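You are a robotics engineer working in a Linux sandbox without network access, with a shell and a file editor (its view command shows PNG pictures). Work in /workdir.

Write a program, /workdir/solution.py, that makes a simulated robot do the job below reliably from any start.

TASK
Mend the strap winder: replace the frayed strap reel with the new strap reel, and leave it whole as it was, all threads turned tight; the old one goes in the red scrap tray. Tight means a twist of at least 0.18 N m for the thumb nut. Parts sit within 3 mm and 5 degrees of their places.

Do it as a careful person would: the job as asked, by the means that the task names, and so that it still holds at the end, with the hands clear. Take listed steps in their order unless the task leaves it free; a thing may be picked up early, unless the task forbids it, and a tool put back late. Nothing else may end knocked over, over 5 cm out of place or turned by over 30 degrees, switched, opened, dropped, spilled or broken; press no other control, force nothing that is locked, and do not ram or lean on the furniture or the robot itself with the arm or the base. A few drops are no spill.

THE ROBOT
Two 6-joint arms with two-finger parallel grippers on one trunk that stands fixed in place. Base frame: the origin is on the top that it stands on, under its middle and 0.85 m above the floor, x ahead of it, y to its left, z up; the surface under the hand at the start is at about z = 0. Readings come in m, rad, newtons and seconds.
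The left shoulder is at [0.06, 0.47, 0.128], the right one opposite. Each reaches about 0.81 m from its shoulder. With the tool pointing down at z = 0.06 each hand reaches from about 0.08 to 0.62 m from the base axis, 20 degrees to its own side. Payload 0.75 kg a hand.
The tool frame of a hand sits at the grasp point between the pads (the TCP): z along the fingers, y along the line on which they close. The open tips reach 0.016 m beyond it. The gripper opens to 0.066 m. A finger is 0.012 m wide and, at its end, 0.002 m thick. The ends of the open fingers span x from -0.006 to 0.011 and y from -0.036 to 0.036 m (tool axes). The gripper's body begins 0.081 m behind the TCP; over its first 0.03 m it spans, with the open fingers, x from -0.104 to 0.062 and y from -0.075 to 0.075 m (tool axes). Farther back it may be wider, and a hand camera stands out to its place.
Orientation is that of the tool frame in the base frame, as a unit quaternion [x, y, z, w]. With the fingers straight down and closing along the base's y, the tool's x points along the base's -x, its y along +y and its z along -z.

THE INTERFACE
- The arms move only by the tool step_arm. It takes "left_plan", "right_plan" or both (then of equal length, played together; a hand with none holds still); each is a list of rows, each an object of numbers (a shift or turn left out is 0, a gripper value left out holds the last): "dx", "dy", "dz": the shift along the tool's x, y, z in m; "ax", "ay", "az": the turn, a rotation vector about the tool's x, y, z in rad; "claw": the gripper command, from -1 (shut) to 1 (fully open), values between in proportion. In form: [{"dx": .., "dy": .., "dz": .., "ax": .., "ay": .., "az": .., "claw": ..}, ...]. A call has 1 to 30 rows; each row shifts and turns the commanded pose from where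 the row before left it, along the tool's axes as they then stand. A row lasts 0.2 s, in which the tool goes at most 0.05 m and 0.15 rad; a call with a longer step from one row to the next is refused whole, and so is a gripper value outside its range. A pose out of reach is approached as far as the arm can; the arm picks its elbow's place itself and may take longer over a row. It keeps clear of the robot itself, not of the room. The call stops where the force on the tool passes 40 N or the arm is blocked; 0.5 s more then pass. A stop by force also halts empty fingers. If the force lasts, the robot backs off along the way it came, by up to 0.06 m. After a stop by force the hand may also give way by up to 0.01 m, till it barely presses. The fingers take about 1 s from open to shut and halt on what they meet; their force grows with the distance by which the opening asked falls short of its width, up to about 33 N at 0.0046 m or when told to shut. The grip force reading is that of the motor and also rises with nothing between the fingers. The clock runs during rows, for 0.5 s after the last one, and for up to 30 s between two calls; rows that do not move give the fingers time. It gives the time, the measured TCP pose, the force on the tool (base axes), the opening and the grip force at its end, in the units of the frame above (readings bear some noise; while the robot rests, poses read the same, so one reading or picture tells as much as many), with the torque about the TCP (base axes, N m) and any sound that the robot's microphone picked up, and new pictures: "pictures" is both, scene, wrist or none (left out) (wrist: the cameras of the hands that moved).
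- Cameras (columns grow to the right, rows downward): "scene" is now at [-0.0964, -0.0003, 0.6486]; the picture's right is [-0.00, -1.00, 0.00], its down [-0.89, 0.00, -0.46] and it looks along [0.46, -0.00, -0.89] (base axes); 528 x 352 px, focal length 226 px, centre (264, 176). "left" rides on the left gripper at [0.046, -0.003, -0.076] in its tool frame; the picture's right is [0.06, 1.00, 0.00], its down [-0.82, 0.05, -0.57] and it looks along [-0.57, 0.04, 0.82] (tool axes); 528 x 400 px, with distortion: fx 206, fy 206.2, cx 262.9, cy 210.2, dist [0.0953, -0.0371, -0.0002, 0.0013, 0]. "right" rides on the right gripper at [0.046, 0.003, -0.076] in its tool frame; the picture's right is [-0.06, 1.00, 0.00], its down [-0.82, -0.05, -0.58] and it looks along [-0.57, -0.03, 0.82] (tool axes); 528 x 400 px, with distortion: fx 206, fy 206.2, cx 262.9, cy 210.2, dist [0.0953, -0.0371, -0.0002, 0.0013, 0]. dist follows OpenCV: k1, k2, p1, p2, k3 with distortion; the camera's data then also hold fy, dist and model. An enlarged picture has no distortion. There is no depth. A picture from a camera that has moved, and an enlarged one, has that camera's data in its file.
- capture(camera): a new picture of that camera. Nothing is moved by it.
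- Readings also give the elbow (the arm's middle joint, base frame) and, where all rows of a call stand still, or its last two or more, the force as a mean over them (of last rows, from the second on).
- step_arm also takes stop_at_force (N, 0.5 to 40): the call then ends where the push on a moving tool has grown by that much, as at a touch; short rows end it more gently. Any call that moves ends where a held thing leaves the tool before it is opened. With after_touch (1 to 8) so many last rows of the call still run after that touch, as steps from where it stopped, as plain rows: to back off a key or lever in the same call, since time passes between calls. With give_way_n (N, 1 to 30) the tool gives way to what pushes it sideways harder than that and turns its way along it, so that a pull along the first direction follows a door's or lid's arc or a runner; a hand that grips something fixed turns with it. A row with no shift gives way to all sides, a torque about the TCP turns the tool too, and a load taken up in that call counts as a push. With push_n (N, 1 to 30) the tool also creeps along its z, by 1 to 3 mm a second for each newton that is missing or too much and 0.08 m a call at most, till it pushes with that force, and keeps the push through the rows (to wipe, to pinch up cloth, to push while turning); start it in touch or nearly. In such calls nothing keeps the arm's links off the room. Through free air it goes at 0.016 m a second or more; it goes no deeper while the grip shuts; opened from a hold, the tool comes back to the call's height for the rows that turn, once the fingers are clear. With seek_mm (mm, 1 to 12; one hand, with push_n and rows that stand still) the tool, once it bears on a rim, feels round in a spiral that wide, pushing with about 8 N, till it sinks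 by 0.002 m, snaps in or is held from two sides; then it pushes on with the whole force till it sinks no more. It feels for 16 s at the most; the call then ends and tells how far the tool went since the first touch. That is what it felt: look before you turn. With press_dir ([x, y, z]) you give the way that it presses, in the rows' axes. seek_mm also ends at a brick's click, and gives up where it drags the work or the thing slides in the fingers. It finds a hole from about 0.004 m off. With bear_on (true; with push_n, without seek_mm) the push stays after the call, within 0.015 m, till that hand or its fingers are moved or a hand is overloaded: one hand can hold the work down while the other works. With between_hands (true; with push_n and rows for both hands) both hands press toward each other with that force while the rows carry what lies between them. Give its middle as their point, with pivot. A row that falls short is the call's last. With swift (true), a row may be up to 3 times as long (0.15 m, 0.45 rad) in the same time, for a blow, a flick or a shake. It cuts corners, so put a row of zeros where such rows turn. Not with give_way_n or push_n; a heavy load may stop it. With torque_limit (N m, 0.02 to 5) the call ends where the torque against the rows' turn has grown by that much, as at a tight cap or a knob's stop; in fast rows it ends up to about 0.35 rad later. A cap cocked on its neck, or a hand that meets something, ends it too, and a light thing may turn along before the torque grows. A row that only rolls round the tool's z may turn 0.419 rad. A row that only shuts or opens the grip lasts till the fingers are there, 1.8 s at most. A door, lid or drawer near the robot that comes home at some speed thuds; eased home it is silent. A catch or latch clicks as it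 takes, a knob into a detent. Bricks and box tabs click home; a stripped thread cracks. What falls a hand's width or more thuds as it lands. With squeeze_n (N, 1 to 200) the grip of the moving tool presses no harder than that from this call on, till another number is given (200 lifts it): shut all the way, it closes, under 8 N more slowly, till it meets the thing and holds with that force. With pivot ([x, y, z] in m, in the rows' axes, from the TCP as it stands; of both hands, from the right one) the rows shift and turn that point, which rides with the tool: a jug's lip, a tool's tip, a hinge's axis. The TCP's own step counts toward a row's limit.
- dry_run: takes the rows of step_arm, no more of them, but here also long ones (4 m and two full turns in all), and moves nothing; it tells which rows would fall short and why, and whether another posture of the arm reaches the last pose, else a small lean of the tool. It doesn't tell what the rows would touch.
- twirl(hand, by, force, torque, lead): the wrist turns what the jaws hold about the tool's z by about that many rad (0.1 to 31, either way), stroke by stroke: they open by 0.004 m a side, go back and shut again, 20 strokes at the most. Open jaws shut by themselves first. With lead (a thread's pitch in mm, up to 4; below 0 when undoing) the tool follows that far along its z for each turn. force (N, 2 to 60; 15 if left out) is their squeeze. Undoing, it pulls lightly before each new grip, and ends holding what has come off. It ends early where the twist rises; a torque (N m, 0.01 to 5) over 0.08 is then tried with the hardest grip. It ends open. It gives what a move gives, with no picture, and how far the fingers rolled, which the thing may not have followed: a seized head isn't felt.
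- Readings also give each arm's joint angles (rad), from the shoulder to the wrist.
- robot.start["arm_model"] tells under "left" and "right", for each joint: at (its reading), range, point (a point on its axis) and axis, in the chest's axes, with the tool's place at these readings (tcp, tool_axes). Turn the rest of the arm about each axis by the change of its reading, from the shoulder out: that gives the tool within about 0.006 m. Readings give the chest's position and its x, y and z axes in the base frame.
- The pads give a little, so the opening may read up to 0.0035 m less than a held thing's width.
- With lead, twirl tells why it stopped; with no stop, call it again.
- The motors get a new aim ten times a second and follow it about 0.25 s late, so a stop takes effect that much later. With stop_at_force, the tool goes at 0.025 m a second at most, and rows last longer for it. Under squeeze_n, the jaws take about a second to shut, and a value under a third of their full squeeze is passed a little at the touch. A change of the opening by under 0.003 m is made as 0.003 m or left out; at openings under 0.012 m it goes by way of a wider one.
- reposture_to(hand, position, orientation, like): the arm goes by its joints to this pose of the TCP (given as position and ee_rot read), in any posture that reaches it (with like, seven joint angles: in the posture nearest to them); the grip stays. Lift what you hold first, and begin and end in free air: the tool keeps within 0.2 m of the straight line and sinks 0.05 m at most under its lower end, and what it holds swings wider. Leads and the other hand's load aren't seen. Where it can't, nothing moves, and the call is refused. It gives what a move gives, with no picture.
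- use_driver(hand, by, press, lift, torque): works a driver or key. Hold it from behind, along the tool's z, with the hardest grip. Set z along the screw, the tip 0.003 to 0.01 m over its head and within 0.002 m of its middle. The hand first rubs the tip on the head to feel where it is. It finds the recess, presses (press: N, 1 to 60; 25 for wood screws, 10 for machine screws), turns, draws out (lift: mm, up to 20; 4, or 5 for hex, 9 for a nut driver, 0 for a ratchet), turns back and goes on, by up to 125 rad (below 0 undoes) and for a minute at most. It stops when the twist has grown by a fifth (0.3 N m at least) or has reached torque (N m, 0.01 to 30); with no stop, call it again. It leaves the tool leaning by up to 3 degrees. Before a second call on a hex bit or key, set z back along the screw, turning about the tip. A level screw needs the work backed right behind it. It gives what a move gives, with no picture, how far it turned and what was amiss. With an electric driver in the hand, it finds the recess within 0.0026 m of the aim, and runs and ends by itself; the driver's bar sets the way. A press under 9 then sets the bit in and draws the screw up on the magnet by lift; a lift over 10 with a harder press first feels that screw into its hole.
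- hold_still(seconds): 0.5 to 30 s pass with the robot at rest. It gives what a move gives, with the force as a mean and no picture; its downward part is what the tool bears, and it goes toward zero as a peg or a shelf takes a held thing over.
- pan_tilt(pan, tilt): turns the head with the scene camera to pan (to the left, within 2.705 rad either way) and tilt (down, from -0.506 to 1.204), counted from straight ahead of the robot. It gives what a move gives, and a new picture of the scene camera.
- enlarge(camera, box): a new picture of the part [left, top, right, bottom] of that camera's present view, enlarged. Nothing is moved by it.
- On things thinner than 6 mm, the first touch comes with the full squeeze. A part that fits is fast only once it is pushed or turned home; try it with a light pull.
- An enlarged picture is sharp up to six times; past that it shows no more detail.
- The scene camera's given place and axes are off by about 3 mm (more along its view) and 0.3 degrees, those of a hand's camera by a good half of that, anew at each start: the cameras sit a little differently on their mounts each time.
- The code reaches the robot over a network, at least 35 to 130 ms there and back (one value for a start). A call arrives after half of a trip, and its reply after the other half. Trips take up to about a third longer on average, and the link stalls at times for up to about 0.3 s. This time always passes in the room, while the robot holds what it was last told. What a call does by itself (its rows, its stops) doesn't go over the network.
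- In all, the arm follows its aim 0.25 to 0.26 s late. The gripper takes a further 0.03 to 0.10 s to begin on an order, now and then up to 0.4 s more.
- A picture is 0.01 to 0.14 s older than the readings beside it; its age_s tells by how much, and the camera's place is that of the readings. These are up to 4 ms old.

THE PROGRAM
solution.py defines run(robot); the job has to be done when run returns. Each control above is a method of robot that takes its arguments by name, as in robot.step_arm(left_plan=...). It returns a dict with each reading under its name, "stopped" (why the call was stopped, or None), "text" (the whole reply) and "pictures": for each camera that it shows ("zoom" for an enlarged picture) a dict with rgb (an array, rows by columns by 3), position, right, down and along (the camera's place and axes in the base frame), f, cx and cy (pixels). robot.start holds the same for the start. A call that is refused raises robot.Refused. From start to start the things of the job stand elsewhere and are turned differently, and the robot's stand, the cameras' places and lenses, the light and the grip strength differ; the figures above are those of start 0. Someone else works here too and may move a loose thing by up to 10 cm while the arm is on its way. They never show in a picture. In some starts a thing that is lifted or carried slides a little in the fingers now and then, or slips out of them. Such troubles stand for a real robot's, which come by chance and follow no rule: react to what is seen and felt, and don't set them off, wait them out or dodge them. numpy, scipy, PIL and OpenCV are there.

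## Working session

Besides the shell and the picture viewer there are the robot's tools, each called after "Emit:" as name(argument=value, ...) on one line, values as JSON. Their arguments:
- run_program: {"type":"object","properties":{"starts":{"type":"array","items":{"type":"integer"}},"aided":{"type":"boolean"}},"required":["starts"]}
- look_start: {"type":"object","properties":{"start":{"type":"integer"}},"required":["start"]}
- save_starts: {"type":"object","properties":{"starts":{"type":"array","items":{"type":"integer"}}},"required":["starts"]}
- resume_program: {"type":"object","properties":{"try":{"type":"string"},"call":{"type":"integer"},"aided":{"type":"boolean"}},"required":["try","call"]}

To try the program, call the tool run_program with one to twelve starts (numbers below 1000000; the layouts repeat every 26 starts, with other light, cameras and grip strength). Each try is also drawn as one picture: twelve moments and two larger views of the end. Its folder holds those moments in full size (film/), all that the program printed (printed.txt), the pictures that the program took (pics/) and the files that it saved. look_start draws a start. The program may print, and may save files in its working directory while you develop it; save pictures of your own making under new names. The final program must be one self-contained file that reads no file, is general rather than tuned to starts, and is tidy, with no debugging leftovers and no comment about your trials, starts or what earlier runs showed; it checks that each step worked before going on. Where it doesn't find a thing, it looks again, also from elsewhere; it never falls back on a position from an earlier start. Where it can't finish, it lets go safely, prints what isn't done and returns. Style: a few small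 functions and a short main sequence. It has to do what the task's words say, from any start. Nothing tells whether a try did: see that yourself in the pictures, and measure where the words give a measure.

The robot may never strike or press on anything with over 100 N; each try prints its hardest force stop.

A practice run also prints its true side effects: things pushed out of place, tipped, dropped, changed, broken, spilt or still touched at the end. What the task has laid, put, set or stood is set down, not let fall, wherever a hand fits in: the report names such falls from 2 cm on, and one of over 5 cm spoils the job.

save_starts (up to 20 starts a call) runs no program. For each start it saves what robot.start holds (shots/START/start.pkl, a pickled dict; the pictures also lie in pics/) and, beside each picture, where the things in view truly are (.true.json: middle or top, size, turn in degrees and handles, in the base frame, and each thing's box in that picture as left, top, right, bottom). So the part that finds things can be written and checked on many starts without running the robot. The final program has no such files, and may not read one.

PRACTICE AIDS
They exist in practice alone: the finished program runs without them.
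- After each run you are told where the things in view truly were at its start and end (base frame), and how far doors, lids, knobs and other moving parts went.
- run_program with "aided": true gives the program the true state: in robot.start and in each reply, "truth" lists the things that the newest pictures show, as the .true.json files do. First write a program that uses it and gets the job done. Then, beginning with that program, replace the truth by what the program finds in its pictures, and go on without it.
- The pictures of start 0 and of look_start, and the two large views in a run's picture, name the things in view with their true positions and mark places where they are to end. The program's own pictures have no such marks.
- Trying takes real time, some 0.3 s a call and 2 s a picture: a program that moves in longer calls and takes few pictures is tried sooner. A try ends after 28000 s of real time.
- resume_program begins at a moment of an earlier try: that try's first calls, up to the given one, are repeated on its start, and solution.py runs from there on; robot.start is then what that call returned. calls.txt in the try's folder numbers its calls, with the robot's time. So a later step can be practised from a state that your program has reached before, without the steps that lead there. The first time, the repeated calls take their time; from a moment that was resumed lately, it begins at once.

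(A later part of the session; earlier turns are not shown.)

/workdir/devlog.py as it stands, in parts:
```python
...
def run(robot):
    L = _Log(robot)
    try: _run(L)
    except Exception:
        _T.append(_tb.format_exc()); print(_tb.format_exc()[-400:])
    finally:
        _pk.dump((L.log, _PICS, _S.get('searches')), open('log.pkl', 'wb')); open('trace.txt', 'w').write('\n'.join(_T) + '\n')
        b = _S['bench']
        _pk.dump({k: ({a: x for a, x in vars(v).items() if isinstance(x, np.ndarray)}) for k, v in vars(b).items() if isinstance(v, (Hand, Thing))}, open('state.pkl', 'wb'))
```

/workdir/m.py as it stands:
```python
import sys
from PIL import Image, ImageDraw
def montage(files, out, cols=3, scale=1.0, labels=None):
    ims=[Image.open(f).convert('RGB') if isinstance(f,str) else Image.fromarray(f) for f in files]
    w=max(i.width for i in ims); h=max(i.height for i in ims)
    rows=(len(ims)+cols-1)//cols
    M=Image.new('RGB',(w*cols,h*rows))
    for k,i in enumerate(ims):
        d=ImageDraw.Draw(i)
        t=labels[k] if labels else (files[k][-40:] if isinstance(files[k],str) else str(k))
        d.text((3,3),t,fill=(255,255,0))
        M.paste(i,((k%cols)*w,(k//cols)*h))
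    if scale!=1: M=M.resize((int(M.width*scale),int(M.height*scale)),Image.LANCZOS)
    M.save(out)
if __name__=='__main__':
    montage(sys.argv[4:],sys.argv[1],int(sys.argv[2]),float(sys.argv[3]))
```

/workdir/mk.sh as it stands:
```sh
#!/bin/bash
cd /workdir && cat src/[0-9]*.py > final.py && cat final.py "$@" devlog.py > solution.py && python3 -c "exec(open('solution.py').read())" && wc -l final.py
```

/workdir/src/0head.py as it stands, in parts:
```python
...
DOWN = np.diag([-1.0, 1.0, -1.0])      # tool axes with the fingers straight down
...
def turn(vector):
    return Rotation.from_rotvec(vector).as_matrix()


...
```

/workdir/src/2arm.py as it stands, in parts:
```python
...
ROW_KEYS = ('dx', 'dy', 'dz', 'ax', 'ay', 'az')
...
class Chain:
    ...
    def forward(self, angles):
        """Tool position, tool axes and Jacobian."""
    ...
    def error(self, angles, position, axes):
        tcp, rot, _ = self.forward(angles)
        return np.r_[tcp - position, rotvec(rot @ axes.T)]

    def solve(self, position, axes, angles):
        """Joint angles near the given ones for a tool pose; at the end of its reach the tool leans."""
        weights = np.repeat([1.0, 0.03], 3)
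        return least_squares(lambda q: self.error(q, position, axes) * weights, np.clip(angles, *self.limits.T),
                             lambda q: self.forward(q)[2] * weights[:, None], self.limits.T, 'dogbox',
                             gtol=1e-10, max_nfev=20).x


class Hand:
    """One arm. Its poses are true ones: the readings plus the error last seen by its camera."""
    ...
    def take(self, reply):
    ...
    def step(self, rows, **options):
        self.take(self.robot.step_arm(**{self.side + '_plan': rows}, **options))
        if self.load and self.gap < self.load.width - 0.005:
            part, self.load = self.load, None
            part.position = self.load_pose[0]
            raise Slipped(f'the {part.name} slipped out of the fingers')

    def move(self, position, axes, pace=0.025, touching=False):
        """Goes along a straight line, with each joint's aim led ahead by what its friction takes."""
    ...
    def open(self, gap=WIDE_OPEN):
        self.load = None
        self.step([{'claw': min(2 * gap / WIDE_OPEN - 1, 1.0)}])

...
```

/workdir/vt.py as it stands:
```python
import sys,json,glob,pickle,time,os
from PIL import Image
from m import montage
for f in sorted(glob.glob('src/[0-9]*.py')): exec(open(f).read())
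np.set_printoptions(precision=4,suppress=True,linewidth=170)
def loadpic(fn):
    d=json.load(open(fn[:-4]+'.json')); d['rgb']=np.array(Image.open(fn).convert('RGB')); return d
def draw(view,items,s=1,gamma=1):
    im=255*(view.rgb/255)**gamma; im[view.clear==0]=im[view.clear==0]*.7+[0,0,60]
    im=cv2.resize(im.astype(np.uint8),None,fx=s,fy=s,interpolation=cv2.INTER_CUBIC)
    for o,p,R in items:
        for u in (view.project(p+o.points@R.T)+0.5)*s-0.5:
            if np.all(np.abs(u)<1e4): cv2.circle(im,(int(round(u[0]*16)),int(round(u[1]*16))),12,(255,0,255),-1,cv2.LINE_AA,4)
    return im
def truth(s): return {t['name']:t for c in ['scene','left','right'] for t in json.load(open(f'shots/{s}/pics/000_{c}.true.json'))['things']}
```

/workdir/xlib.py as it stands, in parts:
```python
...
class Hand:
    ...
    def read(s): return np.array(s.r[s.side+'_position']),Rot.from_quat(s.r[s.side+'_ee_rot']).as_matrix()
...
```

```bash
cd /workdir && cut -c1-175 runs/013_start16/trace.txt | head -210
```

```text
   0    0.0 survey 
   1    0.0   see find_mount FINGERTIPS q0.98 s1.00 at [338.9 103.6 225.8] d [ 1.5  0.5 -1.3] rot [ 0.  0. -0.]  
   2    6.9   mv l [200. 350. 250.] err [-1.1  3.1  0.8] [-24.3  -0.8 -21.2] F [ 1.7 -1.3  1.7] gap 0.0661
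   3    6.9   see find_mount FINGERTIPS q0.95 s1.00 at [ 310.4 -160.8  229.2] d [-2.   2.2  0.4] rot [ 0. -0. -0.]  
   4    9.7   mv r [ 200. -350.  250.] err [-0.6 -0.6  1. ] [ 0.6 -0.7 -0.2] F [1.4 1.6 2.1] gap 0.0661
   5   10.9   find  right winder [ 320. -100.    9.] 
   6   10.9     see find CLOSED_CASE q1.00 s1.00 at [364.8 -13.2   9. ] d [44.8 86.8  0. ] rot [-0.  -0.  -0.3] true [363. -11.   9.] y-90.0 t0 
   6   10.9   find  right new reel [ 320. -100.    9.] 
   7   10.9     see find NEW_REEL q0.93 s1.00 at [ 361.4 -208.3    9. ] d [  41.4 -108.3    0. ] rot [ 0. -0. -0.] true [ 360. -204.    9.] y-36.0 t0 
   7   10.9   find  left scrap tray [ 320. -100.    9.] 
   8   10.9     see find TRAY q1.00 s1.00 at [399.7 170.8   9. ] d [ 79.7 270.8  -0. ] rot [-0.   0.  -0.1] true [395. 170.   9.] y-90.0 t0 
   8   10.9   calibrate  right winder
   9   16.4     mv r [354.8 -13.2 160. ] err [-0.9 -0.2 -8.9] [-1.1  0.7 -0.1] F [-5.  -6.8 -2. ] gap 0.0661
  10   16.4     see align CLOSED_CASE q1.00 s0.82 at [357.1  -0.1   9.9] d [-7.6 13.1  0.9] rot [2.5 0.7 2.9] true [363. -11.   9.] y-90.0 t0 
  11   17.6     mv r [364.8 -13.2 137. ] err [ 0.9  0.5 -4.2] [-0.2  0.2  0.1] F [5.4 8.1 0.9] gap 0.0661
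  12   17.6     see align CLOSED_CASE q1.00 s0.81 at [365.3 -13.4   9.3] d [ 0.6 -0.2  0.3] rot [ 0.2 -0.3 -0.2] true [363. -11.   9.] y-90.0 t0 
  12   17.6 unscrew 
  14   19.9   mv r [367.3 -13.2 110. ] err [-1.8  0.3 -0.2] [-0.3  0.6  0.4] F [4.9 5.2 0.7] gap 0.0501
  15   20.9   mv r [367.3 -13.2 110. ] err [-0.1  0.5  0.2] [ 0.2 -0.2 -0. ] F [4.8 7.5 1. ] gap 0.0501
  16   20.9   see align CLOSED_CASE q1.00 s0.71 at [365.1 -13.4   9.1] d [ 0.3 -0.1  0.1] rot [-0.1  0.  -0.2] true [363. -11.   9.] y-90.0 t0 
  16   20.9   see sight NUT q0.88 s1.00 at [366.3 -13.3  65.1] d [ 1.5 -0.1 -1.9] rot [-0.1 -2.8  0.1] true [363. -11.  67.] y-90.0 t0 
  16   20.9   grip_nut  2.85 30
  17   22.8     roll 1.911 went 1.903 Mz 0.06 at [367.6 -13.1 109.4] F [4.  7.8 1.3] gap 0.0501
  18   24.4     mv r [365.5 -15.7  86.1] err [ 0.6 -0.6 -2.4] [ 0.1 -0.4 -0.7] F [2.  3.9 0.5] gap 0.0501
  19   25.5     shut 0.0322 33.0 Mz 0.09 at [363.8 -17.1  83.5]
  20   28.9   roll -5.7 went -5.689 Mz -0.06 at [362.3 -16.2  84.6] F [-2.8 -2.8  4.5] gap 0.0319
  21   29.8   grip_nut  2.85 30
  22   33.3     roll 5.7 went 5.691 Mz 0.01 at [366.  -16.6  83.5] F [0.9 1.5 0.4] gap 0.051
  23   34.2     mv r [365.4 -15.7  87. ] err [ 1.2 -0.2  4.1] [ 0.1 -0.2 -0.5] F [-3.3 -4.7 -0.7] gap 0.051
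  24   35.2     mv r [365.4 -15.7  87. ] err [0.4 0.8 1.8] [0.2 0.  0.1] F [-0.8 -1.2  2. ] gap 0.051
  25   36.4     shut 0.0319 33.3 Mz -0.04 at [365.4 -15.1  88. ]
  26   39.7   roll -5.7 went -5.693 Mz -0.04 at [363.4 -14.3  88.9] F [0.7 0.9 7.8] gap 0.0319
  27   40.7   grip_nut  2.85 30
  28   44.0     roll 5.712 went 5.701 Mz 0.02 at [362.2 -16.1  84.9] F [-3.7 -4.6 -1.7] gap 0.051
  29   45.0     mv r [365.5 -15.7  87.9] err [-2.   0.2 -2.8] [-0.2  0.1 -0.5] F [-0.3 -1.1 -1.8] gap 0.051
  30   45.9     mv r [365.5 -15.7  87.9] err [ 0.6 -1.1  1.4] [-0.2  0.1 -0.5] F [-0.9 -1.1 -1.9] gap 0.051
  31   47.1     shut 0.0322 32.5 Mz -0.06 at [364.9 -15.5  89.5]
  32   50.5   roll -5.7 went -5.693 Mz -0.06 at [364.2 -14.8  90.6] F [-1.  -0.8 -0.1] gap 0.0322
  33   51.4   grip_nut  2.85 30
  34   54.8     roll 5.713 went 5.697 Mz 0.02 at [368.  -15.   91.4] F [ 1.9  3.1 -1.7] gap 0.0501
  35   55.7     mv r [365.5 -15.7  88.8] err [1.3 0.3 0.1] [ 0.1 -0.1 -0.7] F [1.3 0.1 1. ] gap 0.0501
  36   56.9     shut 0.0322 33.1 Mz 0.07 at [365.4 -14.6  86.8]
  37   60.2   roll -5.7 went -5.68 Mz -0.08 at [364.7 -14.3  87.5] F [1.5 2.2 6.3] gap 0.0322
  38   61.2   grip_nut  2.85 30
  39   64.5     roll 5.691 went 5.671 Mz 0.03 at [364.2 -15.   85.3] F [1.  1.1 0.4] gap 0.0504
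  40   65.5     mv r [365.5 -15.7  89.7] err [-0.9  0.1 -3.5] [-0.1  0.2 -0.4] F [ 0.5  1.8 -1.4] gap 0.0504
  41   66.4     mv r [365.5 -15.7  89.7] err [-0.2  0.  -2. ] [-0.2  0.  -0.4] F [-0.4  0.3 -2.6] gap 0.0504
  42   67.4     shut 0.0328 33.2 Mz -0.05 at [365.2 -15.7  90. ]
  43   70.8   roll -5.7 went -5.692 Mz -0.05 at [364.2 -14.3  91.9] F [ 0.4  2.6 -0.2] gap 0.0328
  44   71.7   grip_nut  2.85 30
  45   75.1     roll 5.72 went 5.7 Mz 0.01 at [366.4 -15.1  94.8] F [ 0.3  2.7 -0.6] gap 0.0507
  46   76.0     mv r [365.5 -15.7  90.6] err [ 0.5 -0.   0.5] [ 0.3 -0.2 -1. ] F [1.8 1.8 0.2] gap 0.0507
  47   77.2     shut 0.0328 33.4 Mz 0.04 at [364.4 -16.1  91.1]
  48   80.5   roll -5.7 went -5.684 Mz -0.06 at [362.3 -15.3  91.5] F [-1.6 -1.2  5.9] gap 0.0328
  49   81.5   grip_nut  2.85 30
  50   84.9     roll 5.697 went 5.682 Mz 0.05 at [363.4 -14.1  90.5] F [1.3 2.1 0.8] gap 0.0507
  51   85.8     mv r [365.5 -15.7  91.5] err [-1.3  0.3  2.5] [-0.1  0.1 -0.6] F [-2.4 -4.5 -0.4] gap 0.0507
  52   86.8     shut 0.0328 33.0 Mz 0.04 at [364.3 -15.6  94.7]
  53   90.2   roll -5.7 went -5.693 Mz -0.06 at [363.3 -14.4  95.3] F [-1.4 -1.1  1.2] gap 0.0328
  55   93.8   roll 3.857 went 3.837 Mz 0.01 at [365.8 -15.   95.6] F [-2.5 -3.3 -0.8] gap 0.0507
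  57   95.7   mv r [368.8 -13.3 114.5] err [0.1 0.1 2.2] [-0. -0. -1.] F [-4.  -5.4 -0.4] gap 0.0507
  58   96.6   mv r [368.8 -13.3 114.5] err [1.2 0.5 0.4] [0.3 0.1 0.1] F [3.3 6.2 1.5] gap 0.0507
  59   97.6   mv r [368.8 -13.3 114.5] err [ 1.5 -2.1 -2.5] [-0.5  0.1 -0.5] F [5.2 7.7 0.6] gap 0.0507
  60   98.5   mv r [368.8 -13.3 114.5] err [ 0.3 -0.2  0.1] [-0.   0.1 -0.1] F [ 2.4  2.6 -0.9] gap 0.0507
  61   98.5   see align CLOSED_CASE q1.00 s0.73 at [365.3 -12.1  10. ] d [0.6 1.1 1. ] rot [ 0.2 -0.3  0.7] true [363. -11.   9.] y-89.0 t0 
  61   98.5   see sight NUT q0.96 s1.00 at [366.8 -13.1  72.6] d [0.5 0.2 1.1] rot [-0.1  1.   6.4] true [363. -11.  74.] y37.0 t0 
  63  100.6   mv r [369.3 -13.1 115.6] err [0.1 0.2 0. ] [ 0.2 -0.1  0.3] F [-3.3 -4.8 -1.5] gap 0.0507
  64  100.6   see align CLOSED_CASE q1.00 s0.74 at [363.7 -14.8   7.9] d [-1.1 -1.5 -1.1] rot [-0.1  0.3 -0. ] true [363. -11.   9.] y-89.0 t0 
  64  100.6   see sight NUT q0.97 s1.00 at [366.8 -12.8  72.4] d [-0.   0.3 -0.1] rot [0.  0.1 6.4] true [363. -11.  74.] y37.0 t0 
  64  100.6   grip_nut  2.85 30
  65  102.5     roll 1.929 went 1.917 Mz 0.03 at [370.3 -10.7 120.1] F [-0.2 -1.2 -0.2] gap 0.0507
  66  104.2     mv r [365.9 -15.1  93.4] err [ 0.  -0.1 -0.1] [-0.  -0.1 -0.5] F [4.2 6.5 0.3] gap 0.0507
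  67  105.2     shut 0.0328 33.4 Mz -0.02 at [365.  -14.6  93.7]
  68  108.5   roll -5.7 went -5.688 Mz -0.03 at [362.8 -14.6  95.3] F [ 1.6  0.  -1.8] gap 0.0328
  70  112.2   roll 3.852 went 3.839 Mz 0.01 at [362.9 -13.6  94.6] F [ 2.3  3.8 -0.9] gap 0.0507
  72  114.1   mv r [369.3 -12.8 116.3] err [-1.6  0.7  3.1] [ 0.3  0.1 -0.3] F [-4.6 -6.8 -1.5] gap 0.0507
  73  115.0   mv r [369.3 -12.8 116.3] err [0.3 0.7 0.3] [ 0.  -0.4 -0.3] F [0.6 1.9 1.8] gap 0.0507
  74  115.0   see align CLOSED_CASE q1.00 s0.74 at [364.2 -13.5   8.7] d [-0.5 -0.3 -0.3] rot [-0.1  0.  -0. ] true [363. -12.   9.] y-89.0 t0 
  74  115.0   see sight NUT q0.92 s1.00 at [366.3 -13.3  72.2] d [-0.5 -0.5 -1.1] rot [-0.3  0.3  1.3] true [362. -12.  74.] y2.0 t0 
  74  115.0 park  thumb nut
  74  115.0   pick  right thumb nut
  75  116.5     mv r [370. -12. 137.] err [ 0.1 -0.9 -2. ] [-0.1  0.2  0.1] F [-3.6 -7.3 -2.2] gap 0.0507
  76  117.5     mv r [366.3 -13.3 137. ] err [ 2.2  0.1 -2.1] [-0.4  0.1 -0.2] F [5.4 7.9 1.1] gap 0.0507
  77  117.5     see align CLOSED_CASE q1.00 s0.76 at [364.5 -13.6   9.2] d [-0.3 -0.3  0.2] rot [-0.2 -0.   0.1] true [363. -12.   9.] y-89.0 t0 
  77  117.5     see sight NUT q0.93 s1.00 at [366.2 -13.4  71.9] d [-0.1 -0.1 -0.3] rot [0.5 0.3 1.1] true [362. -12.  74.] y2.0 t0 
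  79  119.9     mv r [368.7 -13.4 116.9] err [-0.5  0.1  0.9] [0.  0.1 0.1] F [4.6 6.8 1.1] gap 0.0546
  80  119.9     see align CLOSED_CASE q1.00 s0.75 at [365.  -12.8   8.9] d [ 0.3  0.4 -0.1] rot [ 0.1  0.  -0.1] true [363. -12.   9.] y-89.0 t0 
  80  119.9     see sight NUT q0.92 s1.00 at [366.4 -13.4  72.2] d [0.1 0.1 0.3] rot [-0.  -0.1  1.3] true [362. -12.  74.] y2.0 t0 
  81  122.0     mv r [368.9 -13.4  93.2] err [-0.9 -1.  -3.2] [-0.1  0.1  0.3] F [-0.9 -1.  -0.8] gap 0.0546
  82  122.9     mv r [368.9 -13.4  93.2] err [-0.2 -0.1  2.8] [ 0.2 -0.2 -0.2] F [-3.2 -4.1 -1.4] gap 0.0546
  83  124.6     shut 0.0328 33.4 Mz 0.02 at [369.7 -12.9  98.9]
  83  124.6   set_down  right [149.8  -7.2   0. ]
  83  124.6     carry right [149.8  -7.2   0. ] 
  84  126.2       mv r [369.7 -12.9 137. ] err [-0.2 -0.1  3.2] [ 0.6 -0.1  0. ] F [-4.8 -6.8 -2.1] gap 0.0328
  85  128.7       mv r [153.1  -6.7 137. ] err [ 0.4 -0.4 -2.7] [-0.6 -0.7  0.4] F [1.3 5.  1.4] gap 0.0328
  86  128.7       see inspect NUT q0.93 s0.79 at [151.3  -8.2 108. ] d [ 0.8 -0.4  0.5] rot [ 0.  -0.9  0.3] true [150.  -7. 111.] y2.0 t2 
  87  131.1     mv r [152.7  -6.3  61.2] err [1.2 0.5 1.7] [ 0.2 -0.1 -0.2] F [0.4 1.  1.6] gap 0.0328
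  87  131.1     lower right [149.8  -7.2   0. ] 
  88  132.9       mv r [152.7  -6.3  50.9] err [ 1.2 -0.1  0.7] [ 0.1 -0.1 -0.4] F [-0.1  2.1  1.4] gap 0.0328
  89  134.6       mv r [152.7  -6.3  39.6] err [1.1 0.3 1.3] [ 0.1 -0.1 -0.2] F [0.3 1.3 1.7] gap 0.0328
  90  136.2       mv r [152.7  -6.3  29.2] err [1.  0.7 1.2] [ 0.1 -0.1 -0.2] F [ 0.2 -0.1  1.6] gap 0.0328
  91  137.3       mv r [152.7  -6.3  25.4] err [0.9 0.5 1.4] [ 0.1 -0.1 -0.2] F [0.2 0.9 1.3] gap 0.0328
  92  138.5       mv r [152.7  -6.3  21.8] err [0.8 0.6 1.9] [ 0.1 -0.1 -0.2] F [-0.1 -0.5  7.1] gap 0.0328
  93  139.7       mv r [152.7  -6.3  18.7] err [0.9 0.7 5. ] [ 0.2 -0.1 -0.1] F [ 0.8 -1.3 11.5] gap 0.0328
  93  139.7       -> -2.5
  93  139.7     let_go right
  94  140.6       mv r [153.7  -5.6  23.7] err [-0.1  0.   0.1] [0. 0. 0.] F [0.3 0.3 4.1] gap 0.0328
  96  144.3       mv r [153.5  -6.3 137. ] err [-1.4 -1.  -3.4] [-0.3  0.2  0.1] F [-0.3 -0.9 -1.7] gap 0.0529
  96  144.3 park  cover
  96  144.3   pick  right cover
  97  146.9     mv r [364.8 -13.2 137. ] err [1.5 0.5 0.9] [ 0.5  0.3 -0.2] F [-4.8 -5.6 -2.5] gap 0.0529
  98  146.9     see align CLOSED_CASE q1.00 s0.77 at [364.9 -12.8   9.3] d [0.1 0.4 0.3] rot [-0.1 -0.1  0.1] true [363. -11.   9.] y-89.0 t0 
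  98  146.9     see sight COVER q0.98 s0.80 at [364.8 -13.4  45.2] d [-0.  -0.1  0.2] rot [ 0.3  0.1 -0. ] true [362. -12.  45.] y-89.0 t0 
 100  149.7     mv r [367.3 -13.4  97.7] err [-0.8  0.9 -2.8] [-0.3  0.3  0.3] F [2.3 2.2 0.9] gap 0.0647
 101  149.7     see align CLOSED_CASE q1.00 s0.73 at [365.1 -13.9   8.8] d [ 0.3 -0.7 -0.2] rot [ 0.2  0.1 -0.3] true [363. -11.   9.] y-89.0 t0 
 101  149.7     see sight COVER q0.98 s0.76 at [364.8 -13.3  45.1] d [ 0.   0.1 -0.1] rot [-0.2 -0.   0. ] true [362. -12.  45.] y-89.0 t0 
 102  151.5     mv r [367.3 -13.3  73.6] err [-1.2 -0.2 -2.3] [-0.1  0.3 -0.2] F [4.5 6.5 1.8] gap 0.0647
 103  153.2     shut 0.0431 32.6 Mz 0.09 at [365.1 -13.4  71.6]
 103  153.2   set_down  right [ 224.2 -127.6    9. ]
 103  153.2     carry right [ 224.2 -127.6    9. ] 
 104  155.1       mv r [365.1 -13.4 137. ] err [ 0.2 -0.8 -0.9] [-0.2  0.   0.1] F [-4.5 -5.6 -2. ] gap 0.0431
 105  157.5       mv r [ 224.5 -127.6  137. ] err [ 0.3 -0.7  0.7] [ 0.3 -0.6 -0.1] F [ 2.3  3.9 -0.1] gap 0.0431
 106  157.5       see inspect COVER q0.98 s0.60 at [ 224.8 -128.8  111.2] d [-0.  -0.7  0.1] rot [ 0.1  0.1 -0.3] true [ 225. -128.  111.] y-89.0 t1 
 107  159.7     mv r [ 224.5 -126.9   70.4] err [-0.5  0.8  0.3] [ 0.   0.  -0.1] F [0.6 0.3 1.1] gap 0.0431
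 107  159.7     lower right [ 224.2 -127.6    9. ] 
 108  161.4       mv r [ 224.5 -126.9   58.8] err [-0.8  0.5  0.8] [0.  0.1 0.2] F [-0.5  0.4  0.5] gap 0.0431
 109  163.2       mv r [ 224.5 -126.9   47.6] err [-0.8  0.6  0.5] [0.  0.1 0.2] F [1.1 0.9 0.9] gap 0.0431
 110  164.8       mv r [ 224.5 -126.9   38.4] err [-0.6  0.3 -0.2] [0.  0.2 0.2] F [0.6 1.  1.2] gap 0.0431
 111  165.9       mv r [ 224.5 -126.9   33.3] err [-0.2  0.5  1.5] [ 0.  -0.1 -0.1] F [0.1 0.9 5.4] gap 0.0431
 112  167.1       mv r [ 224.5 -126.9   29.8] err [-0.1  0.5  4.8] [ 0.1  0.  -0.1] F [-2.2 -2.3 14. ] gap 0.0431
 112  167.1       -> -0.9
 112  167.1     let_go right
 113  168.0       mv r [ 224.4 -126.4   34.6] err [-0.1  0.   0.1] [0. 0. 0.] F [-0.4  0.   3.9] gap 0.0431
 115  171.5       mv r [ 224.  -126.3  137. ] err [-0.5 -0.3 -0.8] [-0.2  0.1 -0. ] F [ 0.1 -0.3 -1.7] gap 0.063
 115  171.5 park  frayed reel
 115  171.5   pick  right frayed reel
 116  173.9     mv r [364.8 -13.2 137. ] err [-0.5  1.4 -0.5] [-0.1  0.4  0.1] F [-4.1 -6.4 -2.1] gap 0.063
 117  173.9     see align OPEN_CASE q0.89 s0.83 at [364.6 -13.1   8.8] d [-0.2  0.2 -0.2] rot [ 0.1 -0.   0.3] true [363. -12.   9.] y-90.0 t0 
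 117  173.9     see sight OLD_REEL q0.88 s1.00 at [364.7 -13.1  13.3] d [-0.   0.1  0.3] rot [ 0.2 -0.3 -0. ] true [363. -12.  13.] y-90.0 t0 
 119  176.8     mv r [367.2 -13.1  77.3] err [-0.6  1.7 -1.6] [ 0.1 -0.3 -0.1] F [0.6 1.7 0.9] gap 0.0529
 120  176.8     see align OPEN_CASE q0.94 s0.65 at [365.3 -13.3   9. ] d [ 0.6 -0.  -0. ] rot [-0.1 -0.  -0.5] true [363. -12.   9.] y-90.0 t0 
 120  176.8     see sight OLD_REEL q0.88 s0.87 at [364.7 -13.3  13.3] d [-0.  -0.1 -0.1] rot [-0.2  0.2 -0. ] true [363. -12.  13.] y-90.0 t0 
 121  178.7     mv r [367.2 -13.3  53.3] err [ 0.4 -0.3  2. ] [0.  0.1 0.5] F [0.9 1.6 2.4] gap 0.0529
 122  179.8     shut 0.0314 33.3 Mz 0.03 at [367.8 -13.8  54.7]
 122  179.8   set_down  right [234.8  -7.6   9. ]
 122  179.8     carry right [234.8  -7.6   9. ] 
 123  182.0       mv r [367.8 -13.8 137. ] err [ -1.3  -1.4 -10.3] [-0.8  0.8 -0.5] F [-3.2 -4.4 -4. ] gap 0.0314
 124  184.0       mv r [237.9  -8.1 137. ] err [0.8 0.4 1.7] [-0.  -0.7  0.5] F [ 2.3  6.2 -1.6] gap 0.0314
 125  184.0       see inspect OLD_REEL q1.00 s0.70 at [236.6  -8.3  97.2] d [ 0.5 -1.1 -0. ] rot [-0.1 -0.3 -0. ] true [236.  -7.  97.] y-89.0 t1 
 126  185.9     mv r [237.6  -7.   85.5] err [ 1.1 -0.4  5.7] [ 0.6 -0.6 -0.1] F [1.  0.  0.5] gap 0.0314
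 127  186.9     mv r [237.6  -7.   85.5] err [-1.4 -1.4 -2.2] [-0.5  0.4 -0. ] F [-2.  -4.7 -2.5] gap 0.0314
 127  186.9     lower right [234.8  -7.6   9. ] 
 128  188.7       mv r [237.6  -7.   71.2] err [2.  2.2 2. ] [ 0.5 -0.  -0. ] F [-0.6  0.6 -0.1] gap 0.0314
 129  190.4       mv r [237.6  -7.   61.2] err [2.2 2.1 2.1] [ 0.7 -0.2 -0.1] F [-0.6  1.4  0.2] gap 0.0314
 130  192.0       mv r [237.6  -7.   53.5] err [1.7 1.7 1.4] [ 0.6 -0.2 -0.1] F [ 0.6  1.3 -0.7] gap 0.0314
 131  193.2       mv r [237.6  -7.   49.8] err [2.2 2.4 1.5] [ 0.7 -0.3 -0.1] F [0.8 1.1 3.7] gap 0.0314
 132  194.3       mv r [237.6  -7.   46.3] err [2.4 2.5 4.5] [ 0.7 -0.3 -0.1] F [ 0.7 -0.3  4.3] gap 0.0314
 132  194.3       -> 0.3
 132  194.3     let_go right
 133  195.3       mv r [240.   -4.6  50.8] err [0. 0. 0.] [ 0.1 -0.1 -0.1] F [-0.4 -4.2  0.4] gap 0.0314
 135  198.6       mv r [240.1  -4.8 137. ] err [-0.1  1.3 -1.9] [-0.2  0.1  0.3] F [ 0.1  0.5 -1.5] gap 0.0515
 135  198.6 scrap 
 136  202.4   mv r [ 200. -350.  250.] err [-3.5 -2.8  0.8] [ 2.  -0.6 -0.6] F [1.4 2.3 2.2] gap 0.0515
 136  202.4   calibrate  left scrap tray
 137  205.6     mv l [389.7 170.8 160. ] err [-1.2  1.2 -9.4] [-26.5  -2.9 -26.2] F [-3.1  3.5 -0.9] gap 0.0661
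 138  205.6     see align TRAY q1.00 s0.80 at [393.9 177.2   4.6] d [-5.7  6.3 -4.4] rot [2.2 0.3 0. ] true [395. 170.   9.] y-90.0 t0 
 139  207.9     mv l [399.7 170.8 137. ] err [1.2 0.2 1.6] [-28.   -4.1 -25.8] F [ 1.3 -0.5  1.1] gap 0.0661
 140  207.9     see align TRAY q1.00 s0.78 at [399.3 170.8   8.7] d [-0.4 -0.1 -0.3] rot [ 0.2 -0.  -0.1] true [395. 170.   9.] y-90.0 t0 
 140  207.9   pick  left frayed reel
 141  210.9     mv l [237.5  -4.5 137. ] err [ 1.8 -0.7 -3. ] [-51.9  -5.5 -16.3] F [ 0.8 -0.8  1.4] gap 0.0661
 142  210.9     see sight OLD_REEL q0.98 s0.46 at [237.1  -6.8  10.7] d [-0.4 -2.3  1.3] rot [-2.2  0.3 -0. ] true [236.  -4.   9.] y-89.0 t0 
 144  214.8     mv l [234.6  -6.8  74.7] err [2.4 1.4 3.8] [-47.5  -6.1 -10.9] F [1.3 0.7 5.2] gap 0.0526
 145  214.8     see sight OLD_REEL q0.96 s0.75 at [236.2  -6.4  11. ] d [-0.8  0.4  0.3] rot [-0.4  0.4 -0. ] true [236.  -4.   9.] y-89.0 t0 
 146  217.6     mv l [233.7  -6.4  51. ] err [ 3.  -6.1 26.4] [-48.4  -6.6  -8.5] F [-3.  10.9 24.8] gap 0.051
 147  219.0     STOP stopped in row 5 (left hand): the force on the tool passed its limit at 44 N (the readings are from after the stop); the commanded pose is now the mea
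 147  219.0     TEXT ['stops so far: 1, the hardest at 44 N']
 147  219.0     mv l [233.7  -6.4  51. ] err [ 2.6 -6.2 27.1] [-48.4  -6.7  -9.1] F [-0.9 -0.6  2.9] gap 0.0524
 148  221.6     TEXT ['stops so far: 1, the hardest at 44 N']
 148  221.6     mv l [233.7  -6.4  51. ] err [ 2.5 -7.3 26.2] [-48.7  -6.5  -8.8] F [-3.1  8.2 18.8] gap 0.0501
 149  223.6     STOP stopped in row 8 (left hand): the force on the tool passed its limit at 43 N (the readings are from after the stop); the commanded pose is now the mea
 149  223.6     TEXT ['stops so far: 2, the hardest at 44 N']
 149  223.6     mv l [233.7  -6.4  51. ] err [ 2.6 -7.7 26.9] [-48.4  -6.6  -8.6] F [-0.2 -1.5  3.7] gap 0.0512
 150  226.2     TEXT ['stops so far: 2, the hardest at 44 N']
 150  226.2     mv l [233.7  -6.4  51. ] err [ 3.4 -7.9 26.3] [-48.9  -6.7  -9.2] F [-3.4  7.  18.4] gap 0.0496
 151  227.6     TEXT ['stops so far: 2, the hardest at 44 N']
 151  227.6     shut 0.0 22.7 Mz 0.02 at [239.5  -8.1  59.8]
 152  229.9     TEXT ['stops so far: 2, the hardest at 44 N']
 153  231.7     TEXT ['stops so far: 2, the hardest at 44 N']
 153  231.7     mv l [237.1 -16.2 137. ] err [ -0.8   5.3 -24.5] [-2.7  0.  -1.2] F [-0.4  0.5 -2.5] gap 0.0529
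 154  234.5     TEXT ['stops so far: 2, the hardest at 44 N']
 154  234.5     mv l [236.2  -6.4 137. ] err [-0.3 -0.  -1.6] [-52.2  -5.1 -16. ] F [-0.5 -0.1 -2. ] gap 0.0529
 155  234.5     see sight OLD_REEL q0.98 s0.36 at [237.4  -7.8  10.4] d [ 1.1 -1.3 -0.6] rot [ 0.3 -0.5  0. ] true [237.  -5.   9.] y-89.0 t0 
 156  235.5     TEXT ['stops so far: 2, the hardest at 44 N']
 157  238.2     TEXT ['stops so far: 2, the hardest at 44 N']
 157  238.2     mv l [234.9  -7.7  74.4] err [ 2.6 -0.3  4.2] [-47.9  -5.7 -10.9] F [-0.2  0.6  4. ] gap 0.0529
 158  238.2     see sight OLD_REEL q0.94 s0.73 at [236.4  -7.5  11.1] d [-1.   0.3  0.7] rot [-0.3  0.4 -0. ] true [237.  -5.   9.] y-89.0 t0 
 159  241.1     TEXT ['stops so far: 2, the hardest at 44 N']
 159  241.1     mv l [233.9  -7.4  51.1] err [ 3.7 -6.3 26.3] [-48.4  -6.9  -8.4] F [-4.4 12.8 27.1] gap 0.051
 160  242.4     STOP stopped in row 4 (left hand): the force on the tool passed its limit at 45 N (the readings are from after the stop); the commanded pose is now the mea
 160  242.4     TEXT ['stops so far: 3, the hardest at 45 N']
 160  242.4     mv l [233.9  -7.4  51.1] err [ 3.2 -6.4 27.1] [-48.5  -6.9  -8.9] F [-0.8 -1.4  3.1] gap 0.0524
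 161  245.0     TEXT ['stops so far: 3, the hardest at 45 N']
 161  245.0     mv l [233.9  -7.4  51.1] err [ 4.  -7.5 27. ] [-48.9  -6.6  -8.3] F [-3.5 10.  20.5] gap 0.0518
 162  247.0     STOP stopped in row 8 (left hand): the force on the tool passed its limit at 43 N (the readings are from after the stop); the commanded pose is now the mea
 162  247.0     TEXT ['stops so far: 4, the hardest at 45 N']
 162  247.0     mv l [233.9  -7.4  51.1] err [ 3.6 -7.9 27.3] [-48.5  -6.9  -9. ] F [-0.7 -1.6  2.3] gap 0.0524
 163  249.6     TEXT ['stops so far: 4, the hardest at 45 N']
 163  249.6     mv l [233.9  -7.4  51.1] err [ 3.4 -8.  26.6] [-48.9  -6.9  -9.1] F [-3.6  6.7 19. ] gap 0.0507
 164  250.9     TEXT ['stops so far: 4, the hardest at 45 N']
 164  250.9     shut 0.0 22.8 Mz 0.01 at [239.6 -10.1  59.6]
```

```bash
cd /workdir && cat > t15.py <<'EOF'
exec(open('vt.py').read())
run=glob.glob(f'runs/{sys.argv[1]}*')[0]
L=pickle.load(open(run+'/log.pkl','rb'))[0]; st=L[0][2]
if len(sys.argv)<3:
    print(np.array(st['arm_model']['left']['axis']),st['arm_model']['left']['at'],L[2][2]['left_joint angles'])
class Rb: start=st
H=Hand(Rb,'right'); H.chain.limits[2,0]=.03; p,R=H.read_position.copy(),H.read_axes.copy(); q=H.angles.copy()
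np.set_printoptions(precision=1)
for i,(n,kw,d) in enumerate(L):
    if 'right_plan' not in kw: continue
    for r in kw['right_plan']:
        p=p+R@[r.get(k,0) for k in ROW_KEYS[:3]]; R=R@turn([r.get(k,0) for k in ROW_KEYS[3:]])
    a=H.angles; H.take(d); q=H.chain.solve(p,R,H.angles); J=H.chain.forward(H.angles)[2]
    tau=J.T@np.r_[d['right_ft_force'],d['right_moment']]
    kind='claw' if 'claw' in kw['right_plan'][0] else 'roll' if len(kw['right_plan'][0])==1 else 'move'
    if i<20 or 54<i<135: print(i,kind,'el %.3f'%H.angles[2],'moved',(H.angles-a)[:5]*1000,'lead',(q-H.angles)[:5]*1000,'tau',np.array2string(tau[:5],precision=2),'miss %.1f'%(np.linalg.norm(H.chain.error(q,p,R)[3:])*57.3))
EOF
python3 t15.py 013 | sed 's/  */ /g'
```

```text
[[ 0. 0. -1. ]
 [ 0.7976 0.6032 0. ]
 [ 0. 0. 0. ]
 [ 0.7976 0.6032 0. ]
 [-0.597 0.7893 -0.1434]
 [ 0.7976 0.6031 -0.0006]
 [ 0.0152 -0.0192 0.9997]] [0.92328, 0.38485, 0.00017, 1.04214, 0.00052, 1.73922, 0.91665] [0.234, -0.681, 0.0, 2.136, 0.421, 1.642, 3.039]
4 move el 2.024 moved [-174.8 -730.8 636.8 0.6 58.4] lead [-4.1 2.9 1.9 1.2 8.4] tau [-0. -0.17 -1.01 0.01 -0.47] miss 0.0
9 move el 0.636 moved [ 290.7 1358.2 -1387.9 -0.3 68.5] lead [ 4.3 -0.6 3.9 6.5 -7.3] tau [0.31 0.86 1.82 0.15 1.64] miss 0.0
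11 move el 0.722 moved [ -15.5 -14. 86. 36.8 -118.9] lead [ -2.8 -28.5 17.5 5.3 -6.4] tau [-0.1 -0.41 -1.92 -0.08 -1.92] miss 0.0
13 claw el 0.723 moved [-0.2 -0.9 1. 2.8 -0.6] lead [ -2.6 -27.6 16.5 2.5 -5.7] tau [ 0.1 -0.61 -1.35 0.03 -1.18] miss 0.0
14 move el 0.821 moved [ -1.4 -11.5 97.5 -0. -85.8] lead [ -3.7 -34.8 28.4 -2.4 -21.1] tau [-0.76 -0.46 -1.56 -0.22 -1.37] miss 0.0
15 move el 0.838 moved [ 0.2 -10.1 17.2 -7. -21.8] lead [ -4.9 -31.9 23.5 -1.2 -14.6] tau [ 0.07 -0.68 -2.06 0.06 -1.76] miss 0.0
17 roll el 0.853 moved [ -0.6 -6.9 14.9 -3.4 -14.8] lead [ -4.4 -26.5 11.4 1.9 -2.3] tau [ 0.57 -0.83 -2.12 0.24 -1.7 ] miss 0.0
18 move el 0.947 moved [ -0.9 -4.5 93.8 0.1 -83.1] lead [-5.1 -6.6 6. 5.4 1.5] tau [ 0.26 -0.41 -1.1 0.06 -0.82] miss 0.0
19 claw el 0.948 moved [ 1.4 -0.2 0.9 3.4 8.7] lead [-6.5 -6.3 5.1 2. -7.2] tau [ 0.03 -0.81 -0.37 0.13 0.14] miss 0.0
55 roll el 0.898 moved [-0. 1.6 -4. -3.3 0.5] lead [ -4.2 -11.1 10.1 3.9 -8.4] tau [0.17 0.58 1.15 0.02 0.84] miss 0.0
56 claw el 0.896 moved [-0.4 1.3 -2.3 0.9 -0.9] lead [ -3.8 -12.4 12.4 3. -7.5] tau [0.04 0.09 0.06 0.02 0.03] miss 0.0
57 move el 0.797 moved [ -1.6 15.7 -98.8 -3.3 85.9] lead [ -7.3 -5.8 8. 4.7 -10.1] tau [0.2 0.25 1.36 0.07 1.3 ] miss 0.0
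58 move el 0.801 moved [-3.2 1.2 4.1 5.5 -8.6] lead [ -4.4 -27.7 25.3 1.9 -10.7] tau [ 0.32 -0.91 -1.79 0.15 -1.4 ] miss 0.0
59 move el 0.808 moved [-0.1 1.2 7. -8.2 3.1] lead [ 4.2 -30.7 22.5 3.2 -10.4] tau [-0.07 -0.46 -1.98 -0.01 -1.85] miss 0.0
60 move el 0.803 moved [ 2. -1.9 -5. 4.6 0.4] lead [ 5.2 -32.4 12.7 4. -14.9] tau [-0.36 0.48 -0.37 -0.1 -0.67] miss 0.0
62 claw el 0.807 moved [ 0.1 -5.7 4.1 0.9 -10. ] lead [ 5.1 -26.6 8.7 3.1 -4.9] tau [-0.11 -0.41 -1.09 -0.01 -0.92] miss 0.0
63 move el 0.803 moved [ 1.1 1.8 -3.7 -2.5 2.6] lead [ 5.6 -8.6 3.2 0.8 -5.2] tau [ 0.05 0.84 1.52 -0.06 1.12] miss 0.0
65 roll el 0.792 moved [ 1.4 -0.2 -10.9 -3.2 5.9] lead [ 4.2 -10. 17.1 3.6 -13.8] tau [-0.24 0.11 0.26 -0.08 0.21] miss 0.0
66 move el 0.916 moved [ 1.3 -18.8 123.2 2. -92.5] lead [ 5.2 -27.3 13.5 4.4 -5.9] tau [-0.05 -0.4 -1.76 0. -1.52] miss 0.0
67 claw el 0.918 moved [ 1.6 -2.2 2.7 1.2 -3.1] lead [ 3.6 -25.1 10.7 3.2 -2.8] tau [-0.1 -0.57 -1.89 0.02 -1.56] miss 0.0
68 roll el 0.919 moved [ 4. -3.3 0.5 -1.8 6.2] lead [ -0.2 -22. 10.6 4.5 -9.2] tau [-0.77 0.91 0.31 -0.26 -0.21] miss 0.0
69 claw el 0.918 moved [ 0.8 -0.1 -0.4 -1.9 -5.4] lead [ -1. -22. 11.1 6.4 -3.8] tau [-0.09 -0.28 -1.42 -0. -1.24] miss 0.0
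70 roll el 0.918 moved [-0.2 1.9 -0.5 3.2 1.2] lead [ -0.9 -22.3 8.7 4. -2.5] tau [ 0.08 0.29 -0.75 0.07 -0.94] miss 0.0
71 claw el 0.923 moved [ 0.4 -3.2 4.9 -2.3 1.5] lead [ -1.3 -19.1 3.8 6.4 -4. ] tau [-0.3 0.28 -0.02 -0.09 -0.19] miss 0.0
72 move el 0.799 moved [ -8. 23.1 -123.7 7.8 99.1] lead [-4.6 -1.9 0.8 1.1 -5.3] tau [ 0.07 0.87 1.99 -0. 1.63] miss 0.0
73 move el 0.801 moved [ 0.3 4.1 1.8 -8.9 -7.2] lead [-6.7 -0.9 13. 4. -2.9] tau [ 0.28 -0.97 -0.87 0.14 -0.35] miss 0.0
75 move el 0.727 moved [ -1.9 7.3 -73.8 2.3 70.5] lead [-5.1 -0.7 -6.5 1.9 1.9] tau [-0.52 1.1 2. -0.24 1.57] miss 0.0
76 move el 0.721 moved [ 2.7 3.1 -5.6 -1.5 11.2] lead [ 3.4 -36.3 27.9 7.2 -13.2] tau [-0.11 -0.57 -2. -0.03 -1.95] miss 0.0
78 claw el 0.723 moved [ 0.6 -1.3 1.7 1.6 0.7] lead [ 2.8 -35. 26.3 5.5 -13.9] tau [-0.04 -0.52 -1.46 -0.06 -1.36] miss 0.0
79 move el 0.800 moved [ -0.5 -10.7 76.7 0.7 -70.3] lead [ -5.2 -34.7 28.2 3.6 -15.9] tau [-0.08 -0.63 -1.84 0.01 -1.59] miss 0.0
81 move el 0.894 moved [ -1. -0.7 94.4 0.2 -93.5] lead [-4.9 -8.6 6.6 3. -2.3] tau [0.05 0.48 0.52 0.02 0.26] miss 0.0
82 move el 0.877 moved [ 0.3 -1.7 -16.8 -1.1 12.8] lead [-5.3 -2.9 -7.4 3.3 -1. ] tau [0.3 0.96 1.56 0.04 1.07] miss 0.0
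83 claw el 0.866 moved [ -0.1 0.8 -11. -2.2 6.3] lead [-5.2 -3.7 3.6 5.5 -7.3] tau [ 0.23 -0.15 0.24 0.08 0.37] miss 0.0
84 move el 0.736 moved [ -1.3 -4.1 -129.9 4.1 124.7] lead [ -4.2 7.7 -16.5 0.7 6.7] tau [0.18 1.02 2.03 0.05 1.65] miss 0.0
85 move el 1.321 moved [ 408.7 -331.9 584.9 -35.3 -245.1] lead [ -1.5 -19.6 1.4 10.2 0.6] tau [-0.09 -0.7 -1.76 -0.05 -1.1 ] miss 0.0
87 move el 1.464 moved [ -12.3 64.3 142.6 30.7 -212.9] lead [-6. 1.8 4.9 14.1 -0.9] tau [-0.12 -0.8 -0.75 -0.09 -0.19] miss 0.0
88 move el 1.482 moved [ -0. 13.5 17.7 -0.1 -29.3] lead [ 4.8 3. 5.2 15.6 -1.2] tau [ 0.19 -0.77 -0.99 0.09 -0.36] miss 0.0
89 move el 1.494 moved [ 0.4 15.5 12.4 0.4 -27.9] lead [ 4.7 2.7 7.9 15.8 -3.5] tau [-0.1 -0.87 -0.85 0. -0.23] miss 0.0
90 move el 1.505 moved [ 0.4 16.1 10.8 0.4 -26.9] lead [ 4.6 1.5 9.5 16. -4. ] tau [-0.11 -0.7 -0.37 -0.04 0.06] miss 0.0
91 move el 1.510 moved [ 0.1 4.7 5.2 0.2 -9.9] lead [ 4.6 2.5 8.5 16.1 -4. ] tau [-0.07 -0.66 -0.61 0.02 -0.14] miss 0.0
92 move el 1.513 moved [ 0.3 4.9 3. 0.1 -7.9] lead [ 4.4 3.1 9.4 16.2 -5.5] tau [-0.06 -3.18 -1.63 0.07 0.2 ] miss 0.0
93 move el 1.514 moved [-0.4 -0.8 1.4 0.6 -2.6] lead [ 4.8 8.7 11.2 15.8 -10.9] tau [-0.51 -5.08 -2.51 -0.13 0.42] miss 0.0
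94 move el 1.514 moved [ 0.2 -0.2 -0. -0. 0.2] lead [ 3.2 2. 4.7 14.7 -1. ] tau [-0.16 -1.99 -1.25 -0.02 -0.1 ] miss 0.0
95 claw el 1.516 moved [ 0.1 -0.7 1.8 -0.5 0.8] lead [ 3.1 2.6 2.9 15.1 -1.8] tau [ 0.41 -0.68 -0.2 0.13 0.1 ] miss 0.0
96 move el 1.323 moved [ 1.4 -116.8 -193.2 -0.7 316.6] lead [ -1.5 -20.4 -15.7 8.6 4. ] tau [0.08 0.76 0.71 0.06 0.16] miss 0.0
97 move el 0.735 moved [-396.6 336.2 -587.9 12.2 254.1] lead [-3.9 0.8 -7.7 6.5 3.9] tau [0.47 1.27 1.98 0.16 1.45] miss 0.0
99 claw el 0.724 moved [ -0.6 7.8 -10.7 2.3 -0.3] lead [-3.3 -7. 3. 4.2 4.2] tau [-0.05 -1.04 -1.25 0.03 -0.76] miss 0.0
100 move el 0.857 moved [ 5.4 3.4 132.3 -13.2 -120.4] lead [ 3.2 -10.3 16.2 3.1 -5.9] tau [-0.46 -0.52 -0.86 -0.1 -0.55] miss 0.0
102 move el 0.941 moved [ -4.1 -2.4 84.2 5.3 -85.6] lead [ -5.7 -21.7 12. 2.5 -4.8] tau [-0.13 -1.41 -2.38 -0.01 -1.57] miss 0.0
103 claw el 0.943 moved [ 1. -1.4 1.5 1.6 0.9] lead [ -6.7 -20.3 10.5 0.9 -5.7] tau [ 0.63 -0.08 -0.08 0.19 -0.11] miss 0.0
104 move el 0.734 moved [ -0.3 -3.9 -208.3 -2.6 215.4] lead [-5.6 -3.3 -1. 3.1 -4.5] tau [0.42 0.97 1.77 0.11 1.37] miss 0.0
105 move el 1.764 moved [ 146.3 -654.8 1030. -9.5 -392.6] lead [ 3.1 -11.9 -0.9 7.4 5. ] tau [-0.13 0.13 -1.2 -0.08 -0.85] miss 0.0
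107 move el 1.877 moved [ 1.5 94.4 112.6 8.6 -195.2] lead [3. 5.6 3.1 9.3 3.3] tau [-0.17 -0.43 -0.46 -0.09 -0.09] miss 0.0
108 move el 1.895 moved [ 0.3 16.8 18.5 0.8 -35.3] lead [-5.5 6.3 5.1 8.6 0.3] tau [ 0.19 -0.19 -0.17 0.12 -0.02] miss 0.0
109 move el 1.911 moved [ 0.1 19.8 15.6 0.8 -35.4] lead [-5.4 5.5 5.2 7.9 1.1] tau [-0.29 -0.44 -0.68 -0.09 -0.26] miss 0.0
110 move el 1.924 moved [ -1.8 17.6 12.5 3. -29.1] lead [-3.4 4.2 4.4 4.8 2.2] tau [-0.08 -0.54 -0.7 -0. -0.21] miss 0.0
111 move el 1.928 moved [ 1.2 6.4 4.3 -4.2 -12.6] lead [-4.5 7.3 6.4 9.4 -1. ] tau [ 0.1 -1.77 -1.3 0.01 0.18] miss 0.0
112 move el 1.929 moved [-1.7 0. 0.8 3.4 -1.7] lead [ -2.8 13.9 9.6 8.3 -10. ] tau [ 0.3 -4.82 -2.16 0.17 0.79] miss 0.0
113 move el 1.929 moved [ 0.2 -0.3 0.1 -0. 0.2] lead [-3.1 5.5 3.6 8.2 3. ] tau [ 0.17 -1.49 -0.94 0.02 0. ] miss 0.0
114 claw el 1.928 moved [-0.1 0.6 -0.5 2.2 0.8] lead [-3. 4.9 4. 6. 2.2] tau [ 0.06 -1.54 -0.9 0.12 -0.02] miss 0.0
115 move el 1.751 moved [ 0.9 -141.4 -177.2 -6.2 322.8] lead [ -6.1 -15.2 -10.8 6.8 2.7] tau [-0.03 0.62 0.53 -0.04 0.02] miss 0.0
116 move el 0.724 moved [ -143.8 645.8 -1027.1 3.4 380. ] lead [-6.2 -4.7 5.3 3.1 -9.1] tau [-0.05 1.03 1.88 -0.03 1.47] miss 0.0
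118 claw el 0.724 moved [ 0.1 1.5 -0.2 -1.5 -9.6] lead [-6.3 -6.2 5.6 4.7 0.5] tau [ 0.12 -0.93 -1.1 0.12 -0.67] miss 0.0
119 move el 0.934 moved [ -0.6 -5.1 210.3 -4.6 -208.4] lead [-9.4 -3.8 11.4 6. -1. ] tau [ 0.19 -0.56 -0.65 0.14 -0.33] miss 0.0
121 move el 0.977 moved [ -6. 14.1 43.4 4.4 -52.1] lead [-7.4 -0.4 15.9 6.1 -7.2] tau [-0. -1.4 -1.13 0.01 -0.33] miss 0.0
122 claw el 0.981 moved [ 0.1 -0.9 3.4 -1.6 -3.6] lead [-7.5 0.6 12.5 7.8 -3.6] tau [ 0.09 -4.44 -3.12 -0.02 -0.52] miss 0.0
123 move el 0.756 moved [ -0.6 -8.8 -224.8 2.6 252.9] lead [ -7.6 -10.7 -12.6 2.7 1.1] tau [0.19 2.12 2.1 0.01 1.01] miss 0.0
124 move el 1.184 moved [ 232.2 -269.3 427.9 -22.4 -189.3] lead [ -1.2 -31.9 10. 5.5 -4.4] tau [ 0.02 0.94 -0.95 0.05 -1.24] miss 0.0
126 move el 1.306 moved [ -3.9 23.7 122.1 11. -154.6] lead [-8.7 3.4 3.5 13.9 0.7] tau [-0.52 -0.19 -0.18 -0.21 -0.01] miss 0.0
127 move el 1.302 moved [ 0.3 18.4 -4.3 9.4 11.4] lead [ -8.8 -0.1 -11. 10.3 -3.8] tau [ 0.08 1.43 2.11 -0. 1. ] miss 0.0
128 move el 1.316 moved [ -3.6 12. 14.6 0.1 -46.2] lead [-5.1 -1.8 11.3 5.2 -5.4] tau [ 0.35 0.05 -0.05 0.16 -0.05] miss 0.0
129 move el 1.338 moved [ -0.3 7.2 22.2 0.1 -33.9] lead [3.8 1.8 5.3 5.3 1.4] tau [ 0.57 -0.14 -0.34 0.22 -0.18] miss 0.0
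130 move el 1.353 moved [ 1. 8.9 14.4 -0.6 -21.5] lead [3. 1.9 2.7 6.2 2.2] tau [-0.06 0.25 -0.22 0.01 -0.28] miss 0.0
131 move el 1.356 moved [ 0. 5.2 3.4 -1. -11.2] lead [3. 1.1 4.5 7.4 3.8] tau [-0.17 -1.72 -1.24 -0.03 -0.06] miss 0.0
132 move el 1.356 moved [-0.3 1.2 -0.2 0. -0.9] lead [ 3.4 4.3 9.6 7.5 -2.5] tau [-0.33 -1.98 -1.07 -0.22 0.14] miss 0.0
133 move el 1.359 moved [ 0.5 -1.7 3.1 -1.2 -4. ] lead [-0.2 2.2 -2.4 9.7 0.9] tau [-0.54 0.15 1.14 -0.22 0.84] miss 0.0
134 claw el 1.359 moved [-0. 1.3 -0.6 -0.8 1.1] lead [-0.2 0.9 -1.8 10.6 -0.2] tau [0.2 0.22 1.31 0.02 0.9 ] miss 0.0
```

```bash
cd /workdir && cat > e9.py <<'EOF'
def run(robot):
    H=Hand(robot,'right'); L=Hand(robot,'left'); L.move(np.array([.25,.33,.25]),DOWN)
    out=open('out.txt','w')
    H.move(np.array([.363,-.011,.14]),DOWN)
    def poll(name,n=4):
        for k in range(n):
            if k: H.take(robot.hold_still(seconds=.5))
            r=robot.log[-1][2]
            print(name,r['t'],(H.read_position-p0)*1000,(H.angles-q0)*1000,r['right_ft_force'],r['right_moment'],file=out)
    for name,rows in [('rest',[{}]),('down20',[{'dz':.005}]*4),('down5',[{'dz':.005}]),('down5',[{'dz':.005}]),('up10',[{'dz':-.005}]*2),('up10',[{'dz':-.005}]*2),('up10',[{'dz':-.005}]*2),
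        ('x3',[{'dx':.003}]),('x3',[{'dx':.003}]),('x-3',[{'dx':-.003}]),('x-3',[{'dx':-.003}]),('x-3',[{'dx':-.003}]),('ay',[{'ay':.01}]),('ay-',[{'ay':-.01}]),('claw',[{'claw':.5}]),('claw',[{'claw':1}])]:
        p0,q0=H.read_position,H.angles
        H.step(rows); poll(name)
    out.close()
EOF
./mk.sh e9.py; sed -i "s/b = _S\['bench'\]/b = _S.get('bench', L)/" devlog.py; ./mk.sh e9.py
```

```text
785 final.py
785 final.py
```

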